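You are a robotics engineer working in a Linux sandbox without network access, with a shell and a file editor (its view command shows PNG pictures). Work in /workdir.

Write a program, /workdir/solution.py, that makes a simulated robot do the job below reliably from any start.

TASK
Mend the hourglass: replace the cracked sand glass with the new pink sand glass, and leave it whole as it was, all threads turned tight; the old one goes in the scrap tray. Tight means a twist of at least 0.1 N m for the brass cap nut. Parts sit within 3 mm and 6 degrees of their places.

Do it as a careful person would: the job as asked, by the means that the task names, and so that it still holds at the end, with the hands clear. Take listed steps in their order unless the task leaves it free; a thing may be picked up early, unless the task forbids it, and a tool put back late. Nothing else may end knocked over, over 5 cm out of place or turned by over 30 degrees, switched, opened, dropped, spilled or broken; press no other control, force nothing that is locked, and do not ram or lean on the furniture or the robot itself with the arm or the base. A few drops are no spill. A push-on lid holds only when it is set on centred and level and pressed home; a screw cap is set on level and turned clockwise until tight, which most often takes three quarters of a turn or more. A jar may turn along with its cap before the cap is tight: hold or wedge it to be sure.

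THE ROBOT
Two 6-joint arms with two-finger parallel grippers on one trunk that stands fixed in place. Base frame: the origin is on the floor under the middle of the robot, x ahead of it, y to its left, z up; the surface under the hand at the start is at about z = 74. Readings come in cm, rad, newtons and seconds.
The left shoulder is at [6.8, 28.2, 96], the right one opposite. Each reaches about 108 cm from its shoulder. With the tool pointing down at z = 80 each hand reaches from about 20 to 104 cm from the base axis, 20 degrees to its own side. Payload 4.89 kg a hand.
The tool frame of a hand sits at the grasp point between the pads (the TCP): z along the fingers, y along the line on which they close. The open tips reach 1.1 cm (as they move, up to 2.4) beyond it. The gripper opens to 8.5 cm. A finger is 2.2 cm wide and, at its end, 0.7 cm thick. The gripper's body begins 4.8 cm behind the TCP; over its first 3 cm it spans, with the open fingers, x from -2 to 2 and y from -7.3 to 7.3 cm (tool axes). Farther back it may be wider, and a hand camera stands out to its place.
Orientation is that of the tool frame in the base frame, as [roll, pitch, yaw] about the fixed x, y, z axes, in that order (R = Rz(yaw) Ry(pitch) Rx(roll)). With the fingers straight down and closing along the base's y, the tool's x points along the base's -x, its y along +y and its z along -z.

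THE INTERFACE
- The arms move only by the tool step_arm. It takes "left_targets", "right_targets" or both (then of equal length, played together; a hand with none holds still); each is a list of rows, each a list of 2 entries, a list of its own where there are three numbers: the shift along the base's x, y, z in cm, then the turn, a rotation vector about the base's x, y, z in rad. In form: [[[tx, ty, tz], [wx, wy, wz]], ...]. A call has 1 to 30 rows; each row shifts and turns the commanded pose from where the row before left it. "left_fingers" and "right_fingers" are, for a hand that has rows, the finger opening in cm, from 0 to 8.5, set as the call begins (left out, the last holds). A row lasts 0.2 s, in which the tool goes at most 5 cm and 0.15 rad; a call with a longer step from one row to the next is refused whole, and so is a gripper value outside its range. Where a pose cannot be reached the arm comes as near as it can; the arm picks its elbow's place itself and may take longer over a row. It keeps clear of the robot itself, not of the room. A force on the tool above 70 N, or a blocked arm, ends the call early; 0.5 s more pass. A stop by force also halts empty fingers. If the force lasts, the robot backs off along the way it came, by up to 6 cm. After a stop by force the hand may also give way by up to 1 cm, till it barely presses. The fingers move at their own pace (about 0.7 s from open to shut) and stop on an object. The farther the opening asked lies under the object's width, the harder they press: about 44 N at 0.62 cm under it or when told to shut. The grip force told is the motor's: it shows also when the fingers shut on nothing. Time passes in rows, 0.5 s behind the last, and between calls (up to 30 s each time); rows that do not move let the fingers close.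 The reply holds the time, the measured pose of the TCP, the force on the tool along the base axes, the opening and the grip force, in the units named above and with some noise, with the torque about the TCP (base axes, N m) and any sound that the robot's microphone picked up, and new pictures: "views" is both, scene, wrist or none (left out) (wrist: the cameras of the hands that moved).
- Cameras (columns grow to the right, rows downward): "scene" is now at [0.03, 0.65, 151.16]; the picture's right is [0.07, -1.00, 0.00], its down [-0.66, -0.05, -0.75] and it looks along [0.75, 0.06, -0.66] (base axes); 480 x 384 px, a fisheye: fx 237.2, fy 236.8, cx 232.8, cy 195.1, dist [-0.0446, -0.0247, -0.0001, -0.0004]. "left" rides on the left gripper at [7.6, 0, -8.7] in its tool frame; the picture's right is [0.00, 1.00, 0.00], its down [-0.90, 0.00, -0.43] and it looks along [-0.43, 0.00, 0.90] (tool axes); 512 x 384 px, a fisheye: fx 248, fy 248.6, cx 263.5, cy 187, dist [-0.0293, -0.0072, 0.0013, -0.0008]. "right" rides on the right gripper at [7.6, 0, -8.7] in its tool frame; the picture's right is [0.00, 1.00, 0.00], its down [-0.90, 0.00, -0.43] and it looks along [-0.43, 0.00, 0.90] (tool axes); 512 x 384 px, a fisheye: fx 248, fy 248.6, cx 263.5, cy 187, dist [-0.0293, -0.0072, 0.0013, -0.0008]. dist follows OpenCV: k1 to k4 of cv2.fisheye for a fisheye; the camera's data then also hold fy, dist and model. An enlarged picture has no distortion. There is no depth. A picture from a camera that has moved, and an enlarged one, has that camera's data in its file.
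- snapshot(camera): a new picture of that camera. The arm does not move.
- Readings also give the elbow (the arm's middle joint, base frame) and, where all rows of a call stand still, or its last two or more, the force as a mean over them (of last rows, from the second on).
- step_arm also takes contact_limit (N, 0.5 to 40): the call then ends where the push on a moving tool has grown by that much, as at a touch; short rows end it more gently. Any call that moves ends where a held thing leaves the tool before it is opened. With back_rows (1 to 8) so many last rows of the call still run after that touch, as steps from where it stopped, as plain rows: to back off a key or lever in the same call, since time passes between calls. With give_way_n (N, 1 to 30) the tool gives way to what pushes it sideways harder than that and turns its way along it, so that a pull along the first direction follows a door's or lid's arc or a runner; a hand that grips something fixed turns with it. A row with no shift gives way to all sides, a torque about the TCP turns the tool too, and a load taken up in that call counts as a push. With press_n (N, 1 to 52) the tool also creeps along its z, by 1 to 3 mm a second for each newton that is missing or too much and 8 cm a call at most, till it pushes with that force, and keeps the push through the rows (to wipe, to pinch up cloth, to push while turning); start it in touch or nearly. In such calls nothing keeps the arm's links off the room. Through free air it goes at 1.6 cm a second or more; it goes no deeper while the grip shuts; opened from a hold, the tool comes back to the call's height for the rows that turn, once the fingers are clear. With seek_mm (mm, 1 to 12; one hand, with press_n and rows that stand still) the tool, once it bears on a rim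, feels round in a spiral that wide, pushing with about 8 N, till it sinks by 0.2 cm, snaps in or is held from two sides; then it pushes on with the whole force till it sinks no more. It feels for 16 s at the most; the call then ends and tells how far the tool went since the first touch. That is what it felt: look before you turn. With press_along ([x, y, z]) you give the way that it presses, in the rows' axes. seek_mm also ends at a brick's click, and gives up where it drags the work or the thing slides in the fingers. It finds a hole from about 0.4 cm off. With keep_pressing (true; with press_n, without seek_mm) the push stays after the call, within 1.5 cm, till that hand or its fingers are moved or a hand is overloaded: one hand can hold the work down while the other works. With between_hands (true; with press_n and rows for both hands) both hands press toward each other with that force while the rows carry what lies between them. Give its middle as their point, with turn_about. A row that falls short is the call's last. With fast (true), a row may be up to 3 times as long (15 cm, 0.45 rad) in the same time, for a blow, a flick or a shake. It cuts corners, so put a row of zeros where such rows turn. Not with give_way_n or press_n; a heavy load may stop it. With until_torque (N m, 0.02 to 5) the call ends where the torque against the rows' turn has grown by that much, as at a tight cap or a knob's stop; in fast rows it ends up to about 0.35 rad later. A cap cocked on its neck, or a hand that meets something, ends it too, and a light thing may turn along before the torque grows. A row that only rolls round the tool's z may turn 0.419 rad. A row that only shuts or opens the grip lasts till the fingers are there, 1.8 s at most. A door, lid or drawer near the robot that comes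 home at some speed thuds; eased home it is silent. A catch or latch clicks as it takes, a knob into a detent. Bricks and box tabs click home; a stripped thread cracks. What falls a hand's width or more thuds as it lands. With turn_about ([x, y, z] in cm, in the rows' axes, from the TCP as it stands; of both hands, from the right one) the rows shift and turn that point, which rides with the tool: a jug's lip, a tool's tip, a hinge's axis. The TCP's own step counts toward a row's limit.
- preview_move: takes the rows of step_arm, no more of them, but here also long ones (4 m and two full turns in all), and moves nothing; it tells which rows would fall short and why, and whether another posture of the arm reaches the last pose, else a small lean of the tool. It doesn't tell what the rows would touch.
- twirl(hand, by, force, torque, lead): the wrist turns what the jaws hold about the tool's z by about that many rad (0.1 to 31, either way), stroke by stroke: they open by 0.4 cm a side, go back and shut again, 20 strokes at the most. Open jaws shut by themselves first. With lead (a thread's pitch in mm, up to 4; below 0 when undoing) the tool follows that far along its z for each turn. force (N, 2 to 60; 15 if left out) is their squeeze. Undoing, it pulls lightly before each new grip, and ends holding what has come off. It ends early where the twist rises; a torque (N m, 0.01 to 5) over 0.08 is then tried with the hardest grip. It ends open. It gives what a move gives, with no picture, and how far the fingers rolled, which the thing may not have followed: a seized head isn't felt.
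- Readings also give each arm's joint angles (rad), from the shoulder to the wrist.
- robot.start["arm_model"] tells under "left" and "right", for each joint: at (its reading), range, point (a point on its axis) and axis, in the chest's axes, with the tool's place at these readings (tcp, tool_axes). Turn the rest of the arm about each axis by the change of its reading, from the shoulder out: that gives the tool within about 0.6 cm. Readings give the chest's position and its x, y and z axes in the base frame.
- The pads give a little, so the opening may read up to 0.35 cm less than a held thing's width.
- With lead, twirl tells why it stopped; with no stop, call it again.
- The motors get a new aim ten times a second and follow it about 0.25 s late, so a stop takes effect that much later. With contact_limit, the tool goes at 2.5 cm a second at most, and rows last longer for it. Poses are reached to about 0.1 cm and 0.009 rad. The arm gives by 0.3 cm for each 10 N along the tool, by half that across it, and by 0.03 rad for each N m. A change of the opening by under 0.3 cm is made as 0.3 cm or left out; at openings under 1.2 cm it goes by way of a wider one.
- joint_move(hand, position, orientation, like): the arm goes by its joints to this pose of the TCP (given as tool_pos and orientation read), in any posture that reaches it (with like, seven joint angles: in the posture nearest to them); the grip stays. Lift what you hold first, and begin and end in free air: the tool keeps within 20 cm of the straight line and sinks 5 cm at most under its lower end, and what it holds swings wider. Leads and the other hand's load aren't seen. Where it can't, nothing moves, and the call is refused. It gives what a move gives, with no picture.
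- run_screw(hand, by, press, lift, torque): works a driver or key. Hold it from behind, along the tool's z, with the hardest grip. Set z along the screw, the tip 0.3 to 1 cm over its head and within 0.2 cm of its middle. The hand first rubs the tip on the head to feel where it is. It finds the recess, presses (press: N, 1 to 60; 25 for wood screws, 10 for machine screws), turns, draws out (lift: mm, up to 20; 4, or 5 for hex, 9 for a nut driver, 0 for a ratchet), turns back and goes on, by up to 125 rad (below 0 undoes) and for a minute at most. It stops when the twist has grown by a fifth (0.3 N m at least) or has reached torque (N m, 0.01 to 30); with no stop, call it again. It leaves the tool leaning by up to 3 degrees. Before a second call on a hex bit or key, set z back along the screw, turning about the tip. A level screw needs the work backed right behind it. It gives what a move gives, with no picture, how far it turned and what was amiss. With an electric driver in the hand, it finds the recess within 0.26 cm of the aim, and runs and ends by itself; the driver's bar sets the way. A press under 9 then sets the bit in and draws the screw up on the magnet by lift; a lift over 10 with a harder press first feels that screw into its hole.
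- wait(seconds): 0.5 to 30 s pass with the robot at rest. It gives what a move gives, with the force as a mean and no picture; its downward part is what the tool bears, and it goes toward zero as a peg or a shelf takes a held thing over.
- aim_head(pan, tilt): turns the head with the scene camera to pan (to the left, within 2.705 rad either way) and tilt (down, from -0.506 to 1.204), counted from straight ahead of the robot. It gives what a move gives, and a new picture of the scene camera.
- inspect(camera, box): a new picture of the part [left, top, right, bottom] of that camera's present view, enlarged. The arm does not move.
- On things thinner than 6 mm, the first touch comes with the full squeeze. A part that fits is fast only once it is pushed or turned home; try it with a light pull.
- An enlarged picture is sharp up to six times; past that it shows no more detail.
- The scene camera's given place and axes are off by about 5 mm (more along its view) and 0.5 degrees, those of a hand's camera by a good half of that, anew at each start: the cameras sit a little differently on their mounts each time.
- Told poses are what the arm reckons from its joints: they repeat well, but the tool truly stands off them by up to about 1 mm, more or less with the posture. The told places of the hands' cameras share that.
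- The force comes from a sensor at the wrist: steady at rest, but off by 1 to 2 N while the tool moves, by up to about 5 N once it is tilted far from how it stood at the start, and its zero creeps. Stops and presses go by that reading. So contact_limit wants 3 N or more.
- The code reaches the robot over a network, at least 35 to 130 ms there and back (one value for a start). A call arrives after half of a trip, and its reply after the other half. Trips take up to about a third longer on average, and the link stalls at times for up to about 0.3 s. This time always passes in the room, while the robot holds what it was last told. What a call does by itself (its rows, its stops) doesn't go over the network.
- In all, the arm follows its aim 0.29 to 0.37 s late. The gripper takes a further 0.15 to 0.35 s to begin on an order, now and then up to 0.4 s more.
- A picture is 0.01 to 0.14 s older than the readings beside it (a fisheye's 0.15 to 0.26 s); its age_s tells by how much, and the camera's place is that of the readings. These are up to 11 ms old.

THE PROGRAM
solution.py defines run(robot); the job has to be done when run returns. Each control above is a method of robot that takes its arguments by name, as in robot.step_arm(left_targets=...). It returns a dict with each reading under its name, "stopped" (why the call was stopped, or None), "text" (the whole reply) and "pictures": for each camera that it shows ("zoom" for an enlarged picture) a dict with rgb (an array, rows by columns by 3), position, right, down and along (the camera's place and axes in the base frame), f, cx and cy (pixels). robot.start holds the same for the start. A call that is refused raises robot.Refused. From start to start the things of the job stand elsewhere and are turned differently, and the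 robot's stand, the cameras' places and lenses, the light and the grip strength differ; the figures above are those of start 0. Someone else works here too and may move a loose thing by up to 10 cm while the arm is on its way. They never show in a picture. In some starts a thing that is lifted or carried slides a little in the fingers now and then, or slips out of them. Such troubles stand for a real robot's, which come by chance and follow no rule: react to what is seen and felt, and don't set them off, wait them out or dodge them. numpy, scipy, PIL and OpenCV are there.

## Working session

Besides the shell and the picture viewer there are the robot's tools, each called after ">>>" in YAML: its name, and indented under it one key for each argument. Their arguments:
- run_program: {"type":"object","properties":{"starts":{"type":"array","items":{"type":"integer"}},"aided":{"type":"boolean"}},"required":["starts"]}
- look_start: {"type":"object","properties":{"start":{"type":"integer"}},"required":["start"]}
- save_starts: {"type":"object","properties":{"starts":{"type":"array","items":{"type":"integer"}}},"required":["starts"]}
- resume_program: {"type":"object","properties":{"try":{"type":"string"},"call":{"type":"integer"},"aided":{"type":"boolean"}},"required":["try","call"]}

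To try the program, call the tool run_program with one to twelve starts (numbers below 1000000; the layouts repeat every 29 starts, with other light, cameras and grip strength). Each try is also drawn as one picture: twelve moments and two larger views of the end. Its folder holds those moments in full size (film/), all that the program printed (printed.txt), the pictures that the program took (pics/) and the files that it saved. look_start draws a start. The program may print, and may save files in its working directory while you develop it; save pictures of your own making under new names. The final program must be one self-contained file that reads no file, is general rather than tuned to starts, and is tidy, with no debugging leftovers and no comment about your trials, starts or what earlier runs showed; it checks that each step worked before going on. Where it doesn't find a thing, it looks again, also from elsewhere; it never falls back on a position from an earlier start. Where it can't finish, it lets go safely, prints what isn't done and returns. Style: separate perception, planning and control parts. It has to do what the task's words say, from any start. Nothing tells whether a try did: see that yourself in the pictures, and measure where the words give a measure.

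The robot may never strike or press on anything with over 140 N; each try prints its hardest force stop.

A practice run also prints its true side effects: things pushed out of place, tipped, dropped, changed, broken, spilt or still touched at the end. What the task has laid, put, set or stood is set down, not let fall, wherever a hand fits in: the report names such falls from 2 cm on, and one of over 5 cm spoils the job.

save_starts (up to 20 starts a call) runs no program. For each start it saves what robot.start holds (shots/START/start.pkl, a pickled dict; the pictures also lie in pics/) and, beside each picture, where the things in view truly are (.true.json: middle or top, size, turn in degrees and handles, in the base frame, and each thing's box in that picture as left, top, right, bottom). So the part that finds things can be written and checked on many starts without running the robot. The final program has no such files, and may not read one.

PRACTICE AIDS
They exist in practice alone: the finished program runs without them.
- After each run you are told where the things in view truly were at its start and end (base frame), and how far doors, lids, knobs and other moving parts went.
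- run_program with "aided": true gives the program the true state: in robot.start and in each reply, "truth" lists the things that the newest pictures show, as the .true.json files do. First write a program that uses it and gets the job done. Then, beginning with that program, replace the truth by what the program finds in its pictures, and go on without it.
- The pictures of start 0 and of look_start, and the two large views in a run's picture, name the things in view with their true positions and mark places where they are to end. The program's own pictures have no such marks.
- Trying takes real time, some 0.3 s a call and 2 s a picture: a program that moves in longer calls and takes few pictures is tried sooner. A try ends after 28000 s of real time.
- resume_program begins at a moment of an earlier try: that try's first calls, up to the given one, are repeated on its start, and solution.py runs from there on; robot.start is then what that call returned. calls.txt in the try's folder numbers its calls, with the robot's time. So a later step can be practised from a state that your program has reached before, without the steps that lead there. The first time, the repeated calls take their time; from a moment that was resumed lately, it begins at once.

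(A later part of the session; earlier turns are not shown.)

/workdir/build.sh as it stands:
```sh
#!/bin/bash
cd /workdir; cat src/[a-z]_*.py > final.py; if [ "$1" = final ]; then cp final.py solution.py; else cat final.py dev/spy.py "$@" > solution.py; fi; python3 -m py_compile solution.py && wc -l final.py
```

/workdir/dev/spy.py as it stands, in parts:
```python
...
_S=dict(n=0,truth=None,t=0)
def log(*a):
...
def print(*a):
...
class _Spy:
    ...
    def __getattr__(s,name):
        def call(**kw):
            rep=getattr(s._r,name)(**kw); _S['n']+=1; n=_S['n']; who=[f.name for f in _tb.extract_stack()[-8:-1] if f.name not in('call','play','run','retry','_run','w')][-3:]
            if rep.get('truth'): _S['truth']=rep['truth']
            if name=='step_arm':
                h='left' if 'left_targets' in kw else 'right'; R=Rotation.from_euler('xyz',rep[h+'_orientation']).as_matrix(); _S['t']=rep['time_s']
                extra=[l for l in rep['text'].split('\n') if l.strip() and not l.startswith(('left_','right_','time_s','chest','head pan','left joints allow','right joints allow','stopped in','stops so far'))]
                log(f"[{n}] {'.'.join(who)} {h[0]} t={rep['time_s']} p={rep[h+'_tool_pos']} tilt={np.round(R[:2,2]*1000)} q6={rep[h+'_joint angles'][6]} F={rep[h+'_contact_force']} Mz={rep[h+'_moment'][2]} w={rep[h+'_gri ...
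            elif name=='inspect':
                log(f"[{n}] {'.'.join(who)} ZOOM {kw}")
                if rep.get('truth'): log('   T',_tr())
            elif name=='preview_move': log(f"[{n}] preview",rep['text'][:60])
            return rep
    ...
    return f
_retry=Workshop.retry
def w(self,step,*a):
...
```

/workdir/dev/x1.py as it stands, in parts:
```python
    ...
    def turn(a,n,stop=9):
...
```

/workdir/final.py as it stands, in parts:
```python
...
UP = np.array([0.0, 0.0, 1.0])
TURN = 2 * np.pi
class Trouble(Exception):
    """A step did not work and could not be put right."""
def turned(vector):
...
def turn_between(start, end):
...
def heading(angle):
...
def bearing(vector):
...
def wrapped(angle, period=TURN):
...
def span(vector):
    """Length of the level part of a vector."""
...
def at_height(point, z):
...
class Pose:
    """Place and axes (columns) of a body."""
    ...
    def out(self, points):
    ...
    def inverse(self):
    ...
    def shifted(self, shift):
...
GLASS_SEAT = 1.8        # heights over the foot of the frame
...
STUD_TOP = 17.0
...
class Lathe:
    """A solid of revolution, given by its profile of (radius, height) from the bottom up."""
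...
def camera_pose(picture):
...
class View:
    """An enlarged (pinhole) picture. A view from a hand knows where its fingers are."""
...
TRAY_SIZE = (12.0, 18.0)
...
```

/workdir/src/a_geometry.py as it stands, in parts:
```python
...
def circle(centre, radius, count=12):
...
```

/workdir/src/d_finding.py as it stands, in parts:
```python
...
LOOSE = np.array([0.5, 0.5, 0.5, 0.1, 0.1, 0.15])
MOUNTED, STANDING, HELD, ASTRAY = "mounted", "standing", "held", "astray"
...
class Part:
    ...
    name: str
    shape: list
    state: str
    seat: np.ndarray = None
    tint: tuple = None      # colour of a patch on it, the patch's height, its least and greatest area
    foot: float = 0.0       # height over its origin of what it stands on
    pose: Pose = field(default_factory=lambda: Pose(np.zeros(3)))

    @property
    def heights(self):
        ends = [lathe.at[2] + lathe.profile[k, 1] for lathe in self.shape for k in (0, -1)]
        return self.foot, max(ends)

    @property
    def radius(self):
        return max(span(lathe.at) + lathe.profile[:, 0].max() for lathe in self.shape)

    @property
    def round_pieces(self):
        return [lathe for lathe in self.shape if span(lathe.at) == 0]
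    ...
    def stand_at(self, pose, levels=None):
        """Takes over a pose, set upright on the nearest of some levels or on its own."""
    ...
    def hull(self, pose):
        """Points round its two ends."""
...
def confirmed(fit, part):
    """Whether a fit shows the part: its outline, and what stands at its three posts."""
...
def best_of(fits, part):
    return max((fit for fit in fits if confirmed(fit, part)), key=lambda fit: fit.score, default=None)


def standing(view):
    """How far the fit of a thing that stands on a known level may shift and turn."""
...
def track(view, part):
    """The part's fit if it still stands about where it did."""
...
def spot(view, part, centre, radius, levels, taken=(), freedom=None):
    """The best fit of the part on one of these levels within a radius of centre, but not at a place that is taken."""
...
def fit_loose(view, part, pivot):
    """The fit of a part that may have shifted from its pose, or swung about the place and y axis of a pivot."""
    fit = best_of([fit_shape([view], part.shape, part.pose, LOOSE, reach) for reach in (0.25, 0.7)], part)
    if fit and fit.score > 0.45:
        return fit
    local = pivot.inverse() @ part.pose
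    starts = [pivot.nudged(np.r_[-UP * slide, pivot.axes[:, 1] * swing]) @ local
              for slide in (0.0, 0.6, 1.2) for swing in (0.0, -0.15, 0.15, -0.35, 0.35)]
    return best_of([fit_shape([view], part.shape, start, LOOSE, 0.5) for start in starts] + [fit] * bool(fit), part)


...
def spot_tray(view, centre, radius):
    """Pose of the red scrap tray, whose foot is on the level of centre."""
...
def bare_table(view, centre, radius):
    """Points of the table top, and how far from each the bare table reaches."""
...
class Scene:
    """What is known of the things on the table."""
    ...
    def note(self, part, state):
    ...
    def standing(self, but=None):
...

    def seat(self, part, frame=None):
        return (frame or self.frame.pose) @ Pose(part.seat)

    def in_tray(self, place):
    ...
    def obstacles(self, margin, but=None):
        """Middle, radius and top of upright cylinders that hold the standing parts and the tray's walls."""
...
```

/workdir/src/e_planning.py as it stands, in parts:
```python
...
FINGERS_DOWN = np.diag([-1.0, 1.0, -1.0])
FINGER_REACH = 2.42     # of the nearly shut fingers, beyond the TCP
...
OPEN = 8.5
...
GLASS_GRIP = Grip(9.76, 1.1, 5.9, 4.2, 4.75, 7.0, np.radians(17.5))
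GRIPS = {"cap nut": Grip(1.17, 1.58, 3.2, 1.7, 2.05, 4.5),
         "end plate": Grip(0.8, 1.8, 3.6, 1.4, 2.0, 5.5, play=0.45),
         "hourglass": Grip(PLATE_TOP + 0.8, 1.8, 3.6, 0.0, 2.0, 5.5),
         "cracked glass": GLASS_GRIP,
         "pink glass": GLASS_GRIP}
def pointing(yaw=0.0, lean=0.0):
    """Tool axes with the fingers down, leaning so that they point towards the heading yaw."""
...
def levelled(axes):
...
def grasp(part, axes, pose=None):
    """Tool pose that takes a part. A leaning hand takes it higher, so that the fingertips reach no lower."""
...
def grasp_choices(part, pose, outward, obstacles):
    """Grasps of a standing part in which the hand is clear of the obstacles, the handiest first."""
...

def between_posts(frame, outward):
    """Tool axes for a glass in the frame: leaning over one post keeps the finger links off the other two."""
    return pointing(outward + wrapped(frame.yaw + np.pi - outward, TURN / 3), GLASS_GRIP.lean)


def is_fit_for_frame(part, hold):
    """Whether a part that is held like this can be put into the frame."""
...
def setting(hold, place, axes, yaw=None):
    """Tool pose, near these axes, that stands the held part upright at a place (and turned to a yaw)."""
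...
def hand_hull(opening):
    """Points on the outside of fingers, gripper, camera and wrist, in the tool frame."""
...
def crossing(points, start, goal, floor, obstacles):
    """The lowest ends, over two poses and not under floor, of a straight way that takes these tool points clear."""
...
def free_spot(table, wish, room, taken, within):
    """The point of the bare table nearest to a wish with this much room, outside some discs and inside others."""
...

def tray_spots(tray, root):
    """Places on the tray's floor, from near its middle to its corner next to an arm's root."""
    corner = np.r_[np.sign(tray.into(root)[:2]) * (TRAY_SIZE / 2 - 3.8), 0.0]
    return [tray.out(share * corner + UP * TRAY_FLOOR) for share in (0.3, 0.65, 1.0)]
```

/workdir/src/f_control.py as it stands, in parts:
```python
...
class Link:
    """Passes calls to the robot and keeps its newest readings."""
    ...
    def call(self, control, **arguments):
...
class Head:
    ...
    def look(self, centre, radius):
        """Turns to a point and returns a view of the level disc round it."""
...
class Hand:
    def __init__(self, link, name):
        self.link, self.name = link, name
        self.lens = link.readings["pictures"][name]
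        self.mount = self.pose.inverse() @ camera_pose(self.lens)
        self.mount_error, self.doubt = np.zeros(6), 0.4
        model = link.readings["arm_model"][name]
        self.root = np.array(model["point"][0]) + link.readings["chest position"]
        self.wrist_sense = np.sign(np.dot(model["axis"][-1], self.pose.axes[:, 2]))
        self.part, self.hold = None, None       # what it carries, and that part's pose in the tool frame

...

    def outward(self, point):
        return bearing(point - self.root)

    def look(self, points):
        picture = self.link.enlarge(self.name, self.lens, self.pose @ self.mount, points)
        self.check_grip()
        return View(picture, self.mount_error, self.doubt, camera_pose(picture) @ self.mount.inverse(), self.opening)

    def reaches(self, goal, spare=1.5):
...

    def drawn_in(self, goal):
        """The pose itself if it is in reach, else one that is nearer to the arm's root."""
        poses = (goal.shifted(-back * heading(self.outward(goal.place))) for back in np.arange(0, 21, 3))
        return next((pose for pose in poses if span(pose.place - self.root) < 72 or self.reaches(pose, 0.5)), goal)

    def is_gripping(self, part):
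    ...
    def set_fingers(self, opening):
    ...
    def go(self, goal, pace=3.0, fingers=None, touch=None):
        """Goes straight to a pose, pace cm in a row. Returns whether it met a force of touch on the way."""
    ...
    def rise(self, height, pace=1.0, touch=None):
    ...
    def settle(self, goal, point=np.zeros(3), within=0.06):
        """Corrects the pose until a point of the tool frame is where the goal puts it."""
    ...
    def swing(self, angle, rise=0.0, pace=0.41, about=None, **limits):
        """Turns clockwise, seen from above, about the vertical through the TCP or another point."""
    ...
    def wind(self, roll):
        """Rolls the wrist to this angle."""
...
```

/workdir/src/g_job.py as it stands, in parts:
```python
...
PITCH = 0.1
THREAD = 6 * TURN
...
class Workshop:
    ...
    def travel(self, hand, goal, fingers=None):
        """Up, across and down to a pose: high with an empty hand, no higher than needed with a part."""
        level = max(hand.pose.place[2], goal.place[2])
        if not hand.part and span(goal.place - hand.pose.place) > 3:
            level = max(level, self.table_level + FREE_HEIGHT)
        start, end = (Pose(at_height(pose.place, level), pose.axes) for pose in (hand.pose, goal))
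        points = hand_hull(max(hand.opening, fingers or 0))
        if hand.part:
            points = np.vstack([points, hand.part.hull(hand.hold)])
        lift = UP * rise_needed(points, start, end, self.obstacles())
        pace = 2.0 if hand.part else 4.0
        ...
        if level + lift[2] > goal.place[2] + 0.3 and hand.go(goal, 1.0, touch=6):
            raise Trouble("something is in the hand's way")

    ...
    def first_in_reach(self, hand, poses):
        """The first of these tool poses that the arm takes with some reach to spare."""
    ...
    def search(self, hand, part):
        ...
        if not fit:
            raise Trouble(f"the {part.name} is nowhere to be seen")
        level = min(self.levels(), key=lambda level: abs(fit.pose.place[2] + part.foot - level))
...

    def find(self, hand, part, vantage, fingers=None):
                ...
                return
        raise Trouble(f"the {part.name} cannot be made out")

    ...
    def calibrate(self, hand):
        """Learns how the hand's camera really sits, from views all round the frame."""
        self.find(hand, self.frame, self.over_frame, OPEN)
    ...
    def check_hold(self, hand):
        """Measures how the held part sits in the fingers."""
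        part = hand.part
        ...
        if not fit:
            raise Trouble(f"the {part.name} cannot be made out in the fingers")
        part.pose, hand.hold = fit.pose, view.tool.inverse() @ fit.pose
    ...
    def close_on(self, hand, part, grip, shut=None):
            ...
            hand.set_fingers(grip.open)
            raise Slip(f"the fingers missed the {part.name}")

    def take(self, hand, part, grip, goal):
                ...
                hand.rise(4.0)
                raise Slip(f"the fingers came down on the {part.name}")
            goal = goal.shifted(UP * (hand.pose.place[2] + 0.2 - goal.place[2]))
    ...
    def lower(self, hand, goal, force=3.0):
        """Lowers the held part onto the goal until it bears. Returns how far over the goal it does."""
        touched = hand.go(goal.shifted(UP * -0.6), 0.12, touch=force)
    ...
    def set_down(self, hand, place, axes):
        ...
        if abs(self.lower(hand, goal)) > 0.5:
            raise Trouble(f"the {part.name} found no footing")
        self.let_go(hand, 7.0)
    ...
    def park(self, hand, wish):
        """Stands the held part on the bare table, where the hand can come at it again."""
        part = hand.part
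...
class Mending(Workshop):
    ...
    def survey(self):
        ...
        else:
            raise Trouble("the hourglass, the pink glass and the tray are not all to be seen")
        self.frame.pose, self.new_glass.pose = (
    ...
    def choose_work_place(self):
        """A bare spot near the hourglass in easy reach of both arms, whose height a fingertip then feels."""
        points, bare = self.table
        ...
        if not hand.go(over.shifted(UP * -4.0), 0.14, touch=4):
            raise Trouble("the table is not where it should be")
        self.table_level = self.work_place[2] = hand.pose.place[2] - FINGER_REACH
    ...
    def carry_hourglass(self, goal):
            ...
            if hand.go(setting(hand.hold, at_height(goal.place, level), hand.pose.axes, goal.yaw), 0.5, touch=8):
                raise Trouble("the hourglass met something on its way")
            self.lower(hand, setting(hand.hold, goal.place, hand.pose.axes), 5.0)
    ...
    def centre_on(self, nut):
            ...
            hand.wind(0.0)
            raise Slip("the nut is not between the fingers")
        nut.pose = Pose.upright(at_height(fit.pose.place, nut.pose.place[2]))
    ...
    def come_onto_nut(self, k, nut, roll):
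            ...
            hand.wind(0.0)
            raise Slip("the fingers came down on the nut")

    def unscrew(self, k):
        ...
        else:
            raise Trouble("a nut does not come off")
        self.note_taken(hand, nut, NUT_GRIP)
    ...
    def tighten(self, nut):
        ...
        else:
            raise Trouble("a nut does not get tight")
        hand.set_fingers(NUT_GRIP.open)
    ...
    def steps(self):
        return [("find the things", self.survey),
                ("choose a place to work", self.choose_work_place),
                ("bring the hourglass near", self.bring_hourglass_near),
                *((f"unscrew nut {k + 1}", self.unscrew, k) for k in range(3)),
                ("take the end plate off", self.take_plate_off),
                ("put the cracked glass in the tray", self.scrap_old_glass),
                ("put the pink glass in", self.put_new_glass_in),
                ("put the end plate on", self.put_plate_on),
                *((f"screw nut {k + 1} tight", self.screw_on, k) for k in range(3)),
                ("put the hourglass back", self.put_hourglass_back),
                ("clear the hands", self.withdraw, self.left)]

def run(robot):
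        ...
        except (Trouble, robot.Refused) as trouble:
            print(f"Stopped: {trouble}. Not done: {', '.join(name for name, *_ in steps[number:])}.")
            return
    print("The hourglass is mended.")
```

```bash
cd /workdir && rm src/g_job.py && cat > src/g_skills.py <<'EOF'


# ---------------------------------------------------------------------------
# Control: skills that join looking, planning and moving
# ---------------------------------------------------------------------------

TABLE_MIDDLE = np.array([76.0, 0.0, 74.0])      # roughly: where to look first
TABLE_RADIUS = 42.0
REST = {"left": Pose(np.array([46.0, 38.0, 110.0]), FINGERS_DOWN),
        "right": Pose(np.array([46.0, -38.0, 110.0]), FINGERS_DOWN)}
FREE_HEIGHT = 25.0      # over the table: there the empty hand passes over everything
EASY_REACH = 78.0       # from an arm's root: there the hand stands upright with room to spare
MOUNT_DOUBT = np.array([0.3, 0.3, 0.3, 0.006, 0.006, 0.006])
FEELERS = [np.zeros(3), np.zeros(3), *circle(np.zeros(3), 0.09, 4)]


class Workshop:
    def __init__(self, robot):
        self.link = Link(robot)
        self.head, self.left, self.right = Head(self.link), Hand(self.link, "left"), Hand(self.link, "right")
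        self.scene = Scene(TABLE_MIDDLE[2])
        self.bad_spots = []

    # Moving about

    def cross(self, hand, goal, fingers=None):
        """Up, and across to a pose over the goal: high with an empty hand, no higher than needed with a part."""
        points, floor = hand_hull(max(hand.opening, fingers or 0)), self.scene.table_level + FREE_HEIGHT
        heavy = hand.part is self.scene.frame
        if hand.part:
            carried = hand.part.hull(hand.hold)
            points, fingers = np.vstack([points, carried]), None
            floor = self.scene.board_level + (0.9 if heavy else 4.5) + goal.place[2] - goal.out(carried)[:, 2].min()
        if span(goal.place - hand.pose.place) < 3:
            floor = 0.0
        first, last = crossing(points, hand.pose, goal, floor, self.scene.obstacles(1.5))
        pace, climb = 2.0 if hand.part else 4.0, first.place[2] - hand.pose.place[2]
        if climb > 0.3:
            within = hand.drawn_in(first)
            if span(within.place - first.place) > 0:
                hand.rise(min(climb, 5.0), pace)
            hand.go(within, pace)
        if hand.go(hand.drawn_in(last), 0.7 if heavy else pace, fingers, touch=8 * heavy):
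            raise Trouble("the hourglass met something on its way")

    def travel(self, hand, goal, fingers=None):
        if goal is not REST[hand.name]:
            self.withdraw(self.right if hand is self.left else self.left)
        if abs(hand.roll - turn_between(hand.pose.axes, goal.axes)[2]) > 2.9:
            self.cross(hand, Pose(hand.pose.place, turned(UP * hand.roll) @ hand.pose.axes))
        self.cross(hand, goal, fingers)
        for pose in (goal.shifted(UP * min(hand.pose.place[2] - goal.place[2], 5.0)), goal):
            if np.linalg.norm(pose.place - hand.pose.place) > 0.4 and hand.go(pose, 1.0, touch=6):
                raise Trouble("something is in the hand's way")

    def withdraw(self, hand):
        if np.linalg.norm(hand.pose.place - REST[hand.name].place) > 1:
            self.travel(hand, REST[hand.name])

    # Looking

    def view_round(self, hand, part, points):
        """A view of these points that knows what may hide the part."""
        view = hand.look(points)
        if part.state == HELD:
            return view
        view.blockers = [(other.shape, other.pose) for other in self.scene.standing(part)
                         if other is not self.scene.frame or part.state == STANDING]
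        if hand.part:
            solid = [Lathe("held", lathe.profile[1:-1], lathe.at) for lathe in hand.part.round_pieces]
            view.blockers.append((solid, view.tool @ hand.hold))
        return view

    def view_of(self, hand, part, margin=0.6):
        return self.view_round(hand, part, np.vstack([circle(point, margin, 4) for point in part.hull(part.pose)]))

    def measure(self, hand, part):
        """Updates the pose of a standing part from where the hand is now. Returns whether it was there."""
        view, levels = self.view_of(hand, part), self.scene.levels(part.pose.place)
        fit = track(view, part)
        if not fit or fit.score < 0.45:
            where = (view, part, part.pose.place, 4.0, levels, self.scene.places(part))
            fit, leaning = best_of([fit, spot(*where)], part), spot(*where, LOOSE)
            if leaning and leaning.score > (fit.score + 0.1 if fit else 0.42):
                part.pose = leaning.pose
                return True
        if fit:
            part.stand_at(fit.pose, levels)
        return fit is not None

    def search(self, hand, part):
        """Looks for a part that is not where it was: with the hand's camera from several sides, then with the head."""
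        scene = self.scene
        last = at_height(part.pose.place, scene.table_level)
        scene.note(part, STANDING)
        for side in (0.0, 0.9, -0.9, 2.0, -2.0) if not hand.part or hand.part in scene.nuts else ():
            yaw = hand.outward(last) + side
            self.travel(hand, hand.drawn_in(Pose(last + UP * 36 - 9 * heading(yaw), pointing(yaw))), OPEN)
            view = self.view_round(hand, part, circle(last, 24.0))
            fit = spot(view, part, last, 14.0, scene.levels(), scene.places(part))
            if fit:
                break
        else:
            self.withdraw(hand)
            fit = spot(self.head.look(TABLE_MIDDLE, TABLE_RADIUS), part, last, 30.0, scene.levels(), scene.places(part))
        if not fit:
            scene.note(part, ASTRAY)
            raise Trouble(f"the {part.name} is nowhere to be seen")
        part.stand_at(fit.pose, scene.levels(fit.pose.place))

    def find(self, hand, part, vantage, fingers=None):
        """Brings the hand to vantage(pose of the part) and measures the standing part from there."""
        if part.state == ASTRAY:
            self.search(hand, part)
        for _ in range(4):
            self.travel(hand, vantage(part.pose), fingers)
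            before = part.pose.place
            if not self.measure(hand, part):
                self.search(hand, part)
            elif span(part.pose.place - before) < 1.5:
                return
        raise Trouble(f"the {part.name} cannot be made out")

    def look_at_frame(self, hand):
        def vantage(frame):
            choices = (pointing(hand.outward(frame.place), lean) for lean in np.arange(0, 0.7, 0.1))
            return hand.first_in_reach(Pose(frame.out(UP * STUD_TOP) - 7.0 * axes[:, 2], axes) for axes in choices)

        self.find(hand, self.scene.frame, vantage, OPEN)

    def look_for_tray(self):
        """With the head, past the withdrawn hands."""
        for hand in (self.left, self.right):
            self.withdraw(hand)
        seen = spot_tray(self.head.look(self.scene.tray.place, 26.0), self.scene.tray.place, 26.0)
        if not seen:
            raise Trouble("the tray is nowhere to be seen")
        return seen

    def calibrate(self, hand):
        """Learns how the hand's camera really sits, from views all round the frame."""
        frame = self.scene.frame
        self.look_at_frame(hand)
        views = []
        for roll in (-2.1, 2.1, 0.0):
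            hand.wind(roll)
            views.append(self.view_of(hand, frame, 1.5))
        hand.go(hand.drawn_in(hand.pose.shifted(6.0 * (UP - heading(hand.outward(frame.pose.place))))))
        views.append(self.view_of(hand, frame, 1.5))
        if not calibrate(views, frame, MOUNT_DOUBT):
            raise Trouble(f"the views of the {hand.name} camera do not agree")
        hand.doubt, hand.calibrated = 0.04, True

    def check_hold(self, hand):
        """Measures how the held part sits in the fingers."""
        part = hand.part
        part.pose = hand.pose @ hand.hold
        view = self.view_of(hand, part, 1.2)
        fit = fit_loose(view, part, view.tool @ Pose(UP * GRIPS[part.name].beyond))
        if not fit:
            raise Trouble(f"the {part.name} cannot be made out in the fingers")
        part.pose, hand.hold = fit.pose, view.tool.inverse() @ fit.pose

    # Taking

    def close_on(self, hand, part, hardest=False):
        hand.set_fingers(0.0 if hardest else GRIPS[part.name].shut)
        if not hand.is_gripping(part):
            raise Trouble(f"the fingers missed the {part.name}")

    def note_taken(self, hand, part):
        hand.part, hand.hold = part, hand.pose.inverse() @ part.pose
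        self.scene.note(part, HELD)

    def take(self, hand, part, axes):
        """Goes down over a part and shuts the fingers on it."""
        goal = grasp(part, axes)
        over = goal.shifted(UP * min(hand.pose.place[2] - goal.place[2], 4.5))
        if hand.go(over, 1.0, GRIPS[part.name].open, touch=5) or hand.go(goal, 0.5, touch=4):
            if hand.pose.place[2] > goal.place[2] + 0.5:
                raise Trouble(f"the fingers came down on the {part.name}")
            goal = goal.shifted(UP * (hand.pose.place[2] + 0.2 - goal.place[2]))
        hand.settle(goal)
        self.close_on(hand, part)
        self.note_taken(hand, part)

    def fetch(self, hand, part, bound_for=None):
        """Lifts a loose part, in a grasp that also reaches the place that it is bound for."""
        if hand.part is part:
            return self.check_hold(hand)
        grip = GRIPS[part.name]

        def vantage(pose):
            choices = grasp_choices(part, pose, hand.outward(pose.place), self.scene.obstacles(0.3, part))
            onward = np.zeros(3) if bound_for is None else bound_for - pose.place
            return hand.first_in_reach(goal.shifted(UP * grip.stand_off) for goal in choices
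                                       if bound_for is None or hand.reaches(goal.shifted(onward + UP * 4.0), 2.5))

        self.find(hand, part, vantage, grip.open)
        self.take(hand, part, hand.pose.axes)
        hand.rise(0.9 + max(self.scene.board_level - part.pose.place[2] - part.foot, 0.0), 0.4)
        self.check_hold(hand)

    def fetch_for_frame(self, hand, part):
        """Fetches a part, and takes it anew from a free spot if it sits badly in the fingers."""
        self.fetch(hand, part)
        if not is_fit_for_frame(part, hand.hold):
            self.park(hand, part.pose.place)
            self.fetch(hand, part)

    def is_in_frame(self, hand, part):
        """Whether the plate or a glass is seen on or about its seat. If so, its pose is updated."""
        scene, last = self.scene, part.pose
        if part.state in (STANDING, HELD):
            return False
        if part.state == MOUNTED:
            self.look_at_frame(hand)
            last = scene.seat(part)
        part.pose = seat = scene.seat(part)
        if part.state == MOUNTED and part is scene.plate:
            return True
        self.travel(hand, Pose(scene.frame.pose.place + [-3.0, 0.0, 25.8], FINGERS_DOWN), OPEN)
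        view = self.view_of(hand, part, 1.5)
        fit = track(view, part)
        if fit and fit.score > 0.4:
            part.stand_at(fit.pose)
            return True
        part.pose = seat.shifted(UP * 1.2)
        fit = fit_loose(view, part, Pose(seat.place))
        part.pose = fit.pose if fit else last
        if not fit:
            scene.note(part, ASTRAY)
        return fit is not None

    def take_out(self, hand, part):
        """Lifts the plate or a glass clear of the studs, or fetches it if it is no longer in the frame."""
        if not self.is_in_frame(hand, part):
            return self.fetch(hand, part)
        frame = self.scene.frame.pose
        axes = axes_in_frame(part, frame, hand.outward(frame.place))
        self.travel(hand, Pose(at_height(grasp(part, axes).place, frame.place[2] + 22.5), axes), GRIPS[part.name].open)
        self.take(hand, part, axes)
        if hand.rise(frame.place[2] + STUD_TOP + 1.0 - part.pose.place[2] - part.foot, 0.5, touch=6):
            raise Trouble(f"the {part.name} does not come out")
        self.check_hold(hand)

    # Setting down

    def lower(self, hand, goal):
        """Lowers the held part onto the goal until it bears. Returns how far over the goal it does."""
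        for _ in range(3):
            before = hand.pose.place[2]
            if not hand.go(goal.shifted(UP * -0.6), 0.12, touch=5 if hand.part is self.scene.frame else 3):
                return -0.6
            if hand.pose.place[2] < goal.place[2] + 0.25 or hand.pose.place[2] > before - 0.15:
                break
        return hand.pose.place[2] - goal.place[2]

    def let_go(self, hand, state, clear=5.0):
        part, hand.part = hand.part, None
        part.pose = hand.pose @ hand.hold
        self.scene.note(part, state)
        hand.set_fingers(GRIPS[part.name].open)
        hand.rise(clear)

    def set_down(self, hand, place, axes, yaw=None):
        """Stands the held part with its foot at a place, lets go and makes sure that it stands."""
        part = hand.part
        origin = place - UP * part.foot
        for _ in range(3):
            self.travel(hand, setting(hand.hold, origin + UP * 1.2, axes, yaw))
            self.check_hold(hand)
            goal = setting(hand.hold, origin, axes, yaw)
            hand.go(goal.shifted(UP * 0.8), 0.5, touch=6)
            if abs(self.lower(hand, goal)) < 0.5:
                break
        else:
            self.bad_spots.append((place, 5.0))
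            raise Trouble(f"the {part.name} found no footing")
        self.let_go(hand, STANDING, GRIPS[part.name].stand_off)
        part.stand_at(part.pose, [place[2]])
        if not self.measure(hand, part):
            self.scene.note(part, ASTRAY)
            raise Trouble(f"the {part.name} does not stand where it was set")

    def park(self, hand, wish):
        """Stands the held part on the bare table, where the hand can come at it again."""
        scene, part = self.scene, hand.part
        taken = [(other.pose.place, other.radius + (13.0 if other.heights[1] > 5 else part.radius + 4.5))
                 for other in scene.standing()]
        place = free_spot(scene.table, wish, part.radius + 2.5, taken + self.bad_spots, [(hand.root, EASY_REACH)])
        self.set_down(hand, at_height(place, scene.table_level),
                      pointing(hand.outward(place), GRIPS[part.name].lean))

    def insert(self, hand, rest, lead_in, clear, aside=0.0):
        """Brings the held part over the frame and lowers it until it bears, at the height rest over its seat.

        It is looked at from the height clear, with the hand aside if the part would hide the frame,
        and goes straight down from the height lead_in.
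        """
        scene, part = self.scene, hand.part

        def over(frame, height):
            seat = scene.seat(part, frame)
            return setting(hand.hold, seat.place + UP * height, axes_in_frame(part, frame, hand.outward(frame.place)),
                           None if part.is_round else seat.yaw)

        for feeler in FEELERS:
            self.find(hand, scene.frame, lambda frame: over(frame, clear).shifted(
                aside * heading(hand.outward(frame.place))))
            if aside:
                self.travel(hand, over(scene.frame.pose, clear))
            self.check_hold(hand)
            if not is_fit_for_frame(part, hand.hold):
                raise Trouble(f"the {part.name} has slid in the fingers")
            above, goal = (over(scene.frame.pose, height).shifted(feeler) for height in (lead_in, rest))
            hand.go(over(scene.frame.pose, clear), 0.5)
            if not hand.go(above, 0.5, touch=4):
                hand.settle(above, hand.hold.place, 0.05)
                if abs(self.lower(hand, goal)) < 0.25:
                    return
            hand.rise(over(scene.frame.pose, clear).place[2] - hand.pose.place[2], 0.5, touch=8)
        raise Trouble(f"the {part.name} does not go into its place")
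EOF
cat > src/h_job.py <<'EOF'


# ---------------------------------------------------------------------------
# The job
# ---------------------------------------------------------------------------

NUT_OPEN = GRIPS["cap nut"].open
AXIS_DOUBT = np.array([0.1, 0.1, 0.0, 0.0, 0.0, 0.0])
STROKE = 5.6            # of the wrist, between two grips
TIGHT = 0.16            # N m: well over what is asked, and under what turns the frame on the table
TIGHT_ENOUGH = 0.13
ATTEMPTS = 6


class Mending(Workshop):
    """The steps of the job. Each starts from what is known of the scene, so that it can be tried again."""

    def __init__(self, robot):
        super().__init__(robot)
        self.work_place = self.home = self.carrier = None

    # Before and after

    def survey(self):
        scene = self.scene
        for hand in (self.left, self.right):
            hand.go(REST[hand.name], 4.0, OPEN)
        for shift in ([0, 0, 0], [8, 0, 0], [5, 15, 0], [5, -15, 0]):
            centre = at_height(TABLE_MIDDLE + shift, scene.board_level)
            view = self.head.look(centre, TABLE_RADIUS)
            fits = {part: spot(view, part, centre, 32.0, [scene.board_level]) for part in scene.standing()}
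            scene.tray = spot_tray(view, centre, TABLE_RADIUS)
            if all(fits.values()) and scene.tray:
                break
        else:
            raise Trouble("the hourglass, the pink glass and the tray are not all to be seen")
        for part, fit in fits.items():
            part.stand_at(fit.pose, [scene.board_level])
        scene.table = bare_table(view, TABLE_MIDDLE, TABLE_RADIUS)
        self.carrier = min(self.left, self.right, key=lambda hand: span(scene.frame.pose.place - hand.root))

    def choose_work_place(self):
        """A bare spot near the hourglass in easy reach of both arms, whose height a fingertip then feels."""
        scene, hand = self.scene, self.left
        place = free_spot(scene.table, scene.frame.pose.place, scene.frame.radius + 3.5,
                          [(part.pose.place, 18.0) for part in scene.standing()] + self.bad_spots,
                          [(self.left.root, EASY_REACH), (self.right.root, EASY_REACH)])
        over = Pose(place + UP * (FINGER_REACH + 2.0), FINGERS_DOWN)
        self.travel(hand, over, 1.5)
        if not hand.go(over.shifted(UP * -4.0), 0.14, touch=4):
            self.bad_spots.append((place, 5.0))
            raise Trouble("the table is not where it should be")
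        scene.set_table_level(hand.pose.place[2] - FINGER_REACH)
        self.work_place = at_height(place, scene.table_level)
        hand.rise(3.0)

    def bring_hourglass_near(self):
        """Where it stands, no arm can come down upright on all three nuts."""
        hand, frame = self.carrier, self.scene.frame
        if not hand.calibrated:
            self.calibrate(hand)
            self.home = frame.pose
        self.fetch(hand, frame)
        self.set_down(hand, self.work_place, hand.pose.axes)

    def put_hourglass_back(self):
        hand, scene = self.carrier, self.scene
        if not hand.part:
            scene.tray = self.look_for_tray()
        place = clear_of(self.home.place, scene.tray.place, span(TRAY_SIZE) / 2 + scene.frame.radius + 0.5)
        self.fetch(hand, scene.frame, place)
        self.set_down(hand, place, hand.pose.axes, self.home.yaw)

    # The nuts

    def look_at_nut(self, nut):
        """From over its stud. Returns how high the nut is over its seat, or None if it is not there."""
        hand, scene, last = self.left, self.scene, nut.pose
        self.find(hand, scene.frame, lambda frame: grasp(nut, FINGERS_DOWN, scene.seat(nut, frame)).shifted(UP * 4.0),
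                  NUT_OPEN)
        nut.pose = seat = scene.seat(nut)
        raised = nut_height(self.view_of(hand, nut, 1.0), nut, seat)
        if raised is None:
            nut.pose = last if nut.state == ASTRAY else seat
        else:
            nut.pose = seat.shifted(UP * (raised if raised > 0.1 else 0.0))
        scene.note(nut, ASTRAY if raised is None else MOUNTED)
        return raised

    def come_onto_nut(self, nut, roll):
        """Goes down round a nut on its stud, with the wrist wound to a roll. Returns whether it is there."""
        hand = self.left
        if nut.state in (STANDING, HELD) or self.look_at_nut(nut) is None:
            return False
        hand.wind(roll)
        if hand.go(grasp(nut, levelled(hand.pose.axes)), 0.5, touch=4):
            raise Trouble("the fingers came down on the nut")
        return True

    def regrip(self, nut, roll):
        """Opens the fingers, winds the wrist to a roll, looks at the nut and moves onto its axis."""
        hand = self.left
        if hand.opening < NUT_OPEN - 0.3:
            hand.set_fingers(NUT_OPEN)
        if abs(roll - hand.roll) > 0.05:
            hand.wind(roll)
        view = self.view_of(hand, nut)
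        fit = track(view, nut) or spot(view, nut, nut.pose.place, 0.8, [nut.pose.place[2]])
        if not fit:
            raise Trouble("the nut is not between the fingers")
        nut.stand_at(fit.pose)
        hand.settle(grasp(nut, levelled(hand.pose.axes)))

    def stroke(self, nut, angle, **options):
        """Turns the gripped nut clockwise, following its thread. Returns whether the twist rose."""
        start = self.left.roll
        stopped = self.left.swing(angle, -PITCH * angle / TURN, **options)
        nut.pose = nut.pose.shifted(-UP * PITCH * (self.left.roll - start) / TURN)
        return stopped

    def turns_home(self, nut):
        """The angle that is left between a nut and its seat."""
        return (nut.pose.place[2] - self.scene.seat(nut).place[2]) / PITCH * TURN

    def unscrew(self, nut):
        """With the fingers round a nut, undoes it until it yields to a light pull."""
        hand = self.left
        views = [self.view_of(hand, nut)]
        hand.wind(STROKE / 2)
        calibrate(views + [self.view_of(hand, nut)], nut, AXIS_DOUBT)
        for count in range(12):
            self.regrip(nut, STROKE / 2)
            if count == 0:
                self.close_on(hand, nut, hardest=True)
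                self.stroke(nut, -0.6, pace=0.1)
            self.close_on(hand, nut)
            self.stroke(nut, -STROKE / 2 - hand.roll)
            if self.turns_home(nut) > THREAD / PITCH * TURN:
                nut.pose = Pose(at_height(nut.pose.place, self.scene.seat(nut).place[2] + THREAD))
                start = hand.pose
                if not hand.rise(0.5, 0.05, touch=3):
                    nut.pose = nut.pose.shifted(hand.pose.place - start.place)
                    break
        else:
            raise Trouble("a nut does not come off")
        self.note_taken(hand, nut)
        hand.rise(1.6, 0.5)
        hand.wind(0.0)
        self.check_hold(hand)

    def take_nut_off(self, nut):
        scene = self.scene
        if self.come_onto_nut(nut, STROKE / 2 - np.pi):
            self.unscrew(nut)
        else:
            self.fetch(self.left, nut)
        self.park(self.left, scene.frame.pose.place + [7.0 * (scene.nuts.index(nut) - 1.5), 22.0, 0.0])

    def start_nut(self, nut):
        """Sets a nut on its stud and gives it half a turn."""
        hand = self.left
        self.fetch_for_frame(hand, nut)
        self.insert(hand, THREAD, THREAD + 0.7, 4.0)
        nut.pose = Pose(at_height((hand.pose @ hand.hold).place, self.scene.seat(nut).place[2] + THREAD))
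        hand.rise(-0.08)
        self.stroke(nut, STROKE / 2 - hand.roll, about=nut.pose.place)
        hand.part = None
        self.scene.note(nut, MOUNTED)
        hand.set_fingers(NUT_OPEN)
        hand.settle(grasp(nut, levelled(hand.pose.axes)))

    def tighten(self, nut):
        """Turns a nut in small steps with the hardest grip while the twist rises. Returns whether it is tight."""
        hand = self.left
        self.regrip(nut, -1.5)
        idle = np.mean([hand.felt_twist() for _ in range(3)])
        self.close_on(hand, nut, hardest=True)
        hand.rise(-0.12)
        twists, best, since_best = [0.0, 0.0], 0.0, 0
        while best < TIGHT and since_best < 8:
            hand.swing(0.035)
            twists.append(hand.twist - idle)
            level = np.mean(twists[-3:])
            since_best = 0 if level > best + 0.005 else since_best + 1
            best = max(best, level)
        hand.set_fingers(NUT_OPEN)
        return best > TIGHT_ENOUGH

    def put_nut_on(self, nut):
        hand = self.left
        if not self.come_onto_nut(nut, -STROKE / 2):
            self.start_nut(nut)
        for _ in range(14):
            self.regrip(nut, -STROKE / 2)
            self.close_on(hand, nut)
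            left = max(self.turns_home(nut), 0.0)
            stopped = self.stroke(nut, min(left + 1.0, STROKE), pace=0.15 if left < STROKE + 1.5 else 0.41,
                                  until_torque=0.06)
            nut.pose = nut.pose.shifted(UP * max(-self.turns_home(nut), 0.0) * PITCH / TURN)
            if (stopped or left + 1.0 < STROKE) and self.tighten(nut):
                break
        else:
            raise Trouble("a nut does not get tight")
        hand.rise(4.0)
        raised = self.look_at_nut(nut)
        if raised is None or raised > 0.22:
            self.take_nut_off(nut)
            raise Trouble("a nut has not come down on the plate")

    # The plate

    def take_plate_off(self):
        self.take_out(self.left, self.scene.plate)
        self.park(self.left, self.scene.frame.pose.place + [-4.0, -20.0, 0.0])

    def put_plate_on(self):
        hand, plate = self.left, self.scene.plate
        self.take_out(hand, plate)
        if not is_fit_for_frame(plate, hand.hold):
            self.fetch_for_frame(hand, plate)
        self.insert(hand, 0.0, 2.4, 3.8, aside=8.0)
        self.let_go(hand, MOUNTED)
        self.look_at_frame(hand)

    # The glasses

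    def scrap_old_glass(self):
        hand, scene, glass = self.right, self.scene, self.scene.old_glass
        if not hand.part:
            self.calibrate(hand)
        self.take_out(hand, glass)
        for _ in range(3):
            before = scene.tray.place
            axes = pointing(hand.outward(before), GLASS_GRIP.lean)
            vantage = setting(hand.hold, before + UP * 13.0 - 9.0 * heading(hand.outward(before)), axes)
            self.travel(hand, hand.drawn_in(vantage))
            scene.tray = spot_tray(hand.look(circle(before, 20.0)), before, 24.0) or self.look_for_tray()
            if span(scene.tray.place - before) < 3.0:
                break
        goal = hand.first_in_reach(setting(hand.hold, place, axes) for place in tray_spots(scene.tray, hand.root))
        self.set_down(hand, (goal @ hand.hold).place, axes)
        scene.tray = self.look_for_tray()
        if not scene.in_tray(glass.pose.place):
            raise Trouble("the cracked glass is not in the tray")

    def put_new_glass_in(self):
        hand, glass = self.left, self.scene.new_glass
        self.take_out(hand, glass)
        if not is_fit_for_frame(glass, hand.hold):
            self.fetch_for_frame(hand, glass)
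        self.insert(hand, 0.0, 1.3, STUD_TOP - GLASS_SEAT + 1.2)
        self.let_go(hand, MOUNTED, 10.0)
        if not self.is_in_frame(hand, glass) or np.linalg.norm(glass.pose.place - self.scene.seat(glass).place) > 0.45:
            raise Trouble("the pink glass does not sit in its ring")

    # The course of the work

    def steps(self):
        nuts = list(enumerate(self.scene.nuts, 1))
        return [("find the things", self.survey),
                ("choose a place to work", self.choose_work_place),
                ("bring the hourglass near", self.bring_hourglass_near),
                ("check the left camera", self.calibrate, self.left),
                *((f"take nut {number} off", self.take_nut_off, nut) for number, nut in nuts),
                ("take the end plate off", self.take_plate_off),
                ("put the cracked glass in the tray", self.scrap_old_glass),
                ("put the pink glass in", self.put_new_glass_in),
                ("put the end plate on", self.put_plate_on),
                *((f"screw nut {number} tight", self.put_nut_on, nut) for number, nut in nuts),
                ("put the hourglass back", self.put_hourglass_back),
                ("clear the hands", self.clear_hands)]

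    def free_fingers(self):
        """Opens fingers that carry nothing, so that they can rise from whatever is between them."""
        for hand in (self.left, self.right):
            if not hand.part and hand.opening < 5.5:
                hand.set_fingers(NUT_OPEN if hand.opening < 3.4 else max(hand.opening, 3.6) + 1.6 * (hand.opening > 3.9))

    def clear_hands(self):
        for hand in (self.left, self.right):
            if hand.part:
                self.park(hand, hand.pose.place)
            self.withdraw(hand)

    def attempt(self, name, step, *arguments):
        """Runs a step until it works, from a new look each time. Returns whether it did."""
        for count in range(ATTEMPTS):
            try:
                if count:
                    self.free_fingers()
                step(*arguments)
                return True
            except Trouble as trouble:
                print(f"Trouble in '{name}': {trouble}.")
        return False


def run(robot):
    job = Mending(robot)
    steps = job.steps()
    for number, step in enumerate(steps):
        if not job.attempt(*step):
            if number:
                job.attempt("let go safely", job.clear_hands)
            print(f"Not done: {', '.join(name for name, *_ in steps[number:])}.")
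            return
    print("The hourglass is mended.")
EOF
python3 - <<'EOF'
def sub(f,a,b):
    s=open(f).read(); assert s.count(a)==1,(f,a,s.count(a))
    open(f,'w').write(s.replace(a,b))
d='src/d_finding.py'; e='src/e_planning.py'; f='src/f_control.py'; g='src/g_skills.py'; h='src/h_job.py'
sub(d,'''    @property
    def levels(self):
        return [self.table_level, self.board_level]
''','''    def levels(self, place=None):
        """The levels on which a thing may stand, anywhere or at a place."""
        if place is not None and self.in_tray(place):
            return [self.board_level + TRAY_FLOOR]
        return [self.table_level, self.board_level]

    def set_table_level(self, level):
        shift, self.table_level = UP * (level - self.table_level), level
        self.tray = self.tray.shifted(shift)
        for part in self.standing():
            part.pose = part.pose.shifted(shift)
''')
sub(d,'''    def seat(self, part, frame=None):''','''    def places(self, but):
        return [part.pose.place for part in self.standing(but)]

    def seat(self, part, frame=None):''')
sub(d,"for fit in fits if confirmed(fit, part)), key","for fit in fits if fit and confirmed(fit, part)), key")
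sub(d," + [fit] * bool(fit), part)"," + [fit], part)")
sub(e,'''def between_posts(frame, outward):
    """Tool axes for a glass in the frame: leaning over one post keeps the finger links off the other two."""
    return pointing(outward + wrapped(frame.yaw + np.pi - outward, TURN / 3), GLASS_GRIP.lean)
''','''def axes_in_frame(part, frame, outward):
    """Tool axes for a part in the frame. For a glass, leaning over one post keeps the finger links off the others."""
    lean = GRIPS[part.name].lean
    return pointing(outward + wrapped(frame.yaw + np.pi - outward, TURN / 3) if lean else outward, lean)
''')
sub(e,'''def tray_spots(''','''def clear_of(place, middle, distance):
    """The point nearest to a place that keeps a distance from a middle."""
    return place + heading(bearing(place - middle)) * max(distance - span(place - middle), 0.0)


def tray_spots(''')
sub(f,"self.mount_error, self.doubt = np.zeros(6), 0.4","self.mount_error, self.calibrated = np.zeros(6), False")
sub(f,"        return View(picture, self.mount_error, self.doubt, camera_pose(picture) @ self.mount.inverse(), self.opening)",
"""        return View(picture, self.mount_error, 0.04 if self.calibrated else 0.4,
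                    camera_pose(picture) @ self.mount.inverse(), self.opening)""")
sub(g,"hand.doubt, hand.calibrated = 0.04, True","hand.calibrated = True")
sub(f,'''    def drawn_in(self, goal):''','''    def first_in_reach(self, goals):
        for goal in goals:
            if self.reaches(goal):
                return goal
        raise Trouble(f"a place is out of the {self.name} arm's reach")

    def drawn_in(self, goal):''')
sub(f,'''    def outward(self, point):''','''    def felt_twist(self):
        self.link.call("wait", seconds=0.5)
        return self.twist

    def outward(self, point):''')
sub(g,'''    def fetch_for_frame(self, hand, part):
        """Fetches a part, and takes it anew from a free spot if it sits badly in the fingers."""
        self.fetch(hand, part)
        if not''','''    def mend_hold(self, hand):
        """Takes the held part anew from a free spot if it sits too badly in the fingers to go into the frame."""
        part = hand.part
        if not''')
sub(h,'''        self.fetch_for_frame(hand, nut)
''','''        self.fetch(hand, nut)
        self.mend_hold(hand)
''')
sub(h,'''        if not is_fit_for_frame(plate, hand.hold):
            self.fetch_for_frame(hand, plate)
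''','''        self.mend_hold(hand)
''')
sub(h,'''        if not is_fit_for_frame(glass, hand.hold):
            self.fetch_for_frame(hand, glass)
''','''        self.mend_hold(hand)
''')
sub(h,'''            if not hand.part and hand.opening < 5.5:
                hand.set_fingers(NUT_OPEN if hand.opening < 3.4 else max(hand.opening, 3.6) + 1.6 * (hand.opening > 3.9))
''','''            if not hand.part and hand.opening < GLASS_GRIP.open - 0.3:
                hand.set_fingers(3.6 if hand.opening < 3.9 else GLASS_GRIP.open)
''')
s=open('dev/spy.py').read()
s=s[:s.index('_retry=Workshop.retry')]+'''_attempt=Mending.attempt
def w(self,name,step,*a):
    def st(*a):
        log('== STEP',name,_S['t'])
        try: return step(*a)
        except Trouble: log('TB',' < '.join(f.name for f in _tb.extract_tb(_s.exc_info()[2])[::-1])); raise
    return _attempt(self,name,st,*a)
Mending.attempt=w
_nh=nut_height
def nut_height(*a):
    r=_nh(*a); log('   NUTHEIGHT',r); return r
_ch=Workshop.check_hold
def ch(self,hand):
    b=hand.hold; _ch(self,hand); a=hand.hold; p=UP*GRIPS[hand.part.name].height
    log('   HOLD',hand.part.name,'shift',a.out(p)-b.out(p),'turn',np.degrees(turn_between(b.axes,a.axes)),'at',a.out(p))
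Workshop.check_hold=ch
_run=run
def run(robot): _run(_Spy(robot)); log('END',_S['t'],_t.process_time())
'''
s=s.replace("'retry','_run','w')","'attempt','st','ch','_run','w')").replace("""elif name=='preview_move': log(f"[{n}] preview",rep['text'][:60])""","""elif name=='preview_move' and 'short' in rep['text']: log(f"[{n}] preview",rep['text'][:60])""")
open('dev/spy.py','w').write(s)
EOF
./build.sh && python3 -m pyflakes final.py 2>&1 | head; awk 'length>120' final.py
```

```text
1585 final.py
python3.13: No module named pyflakes
```

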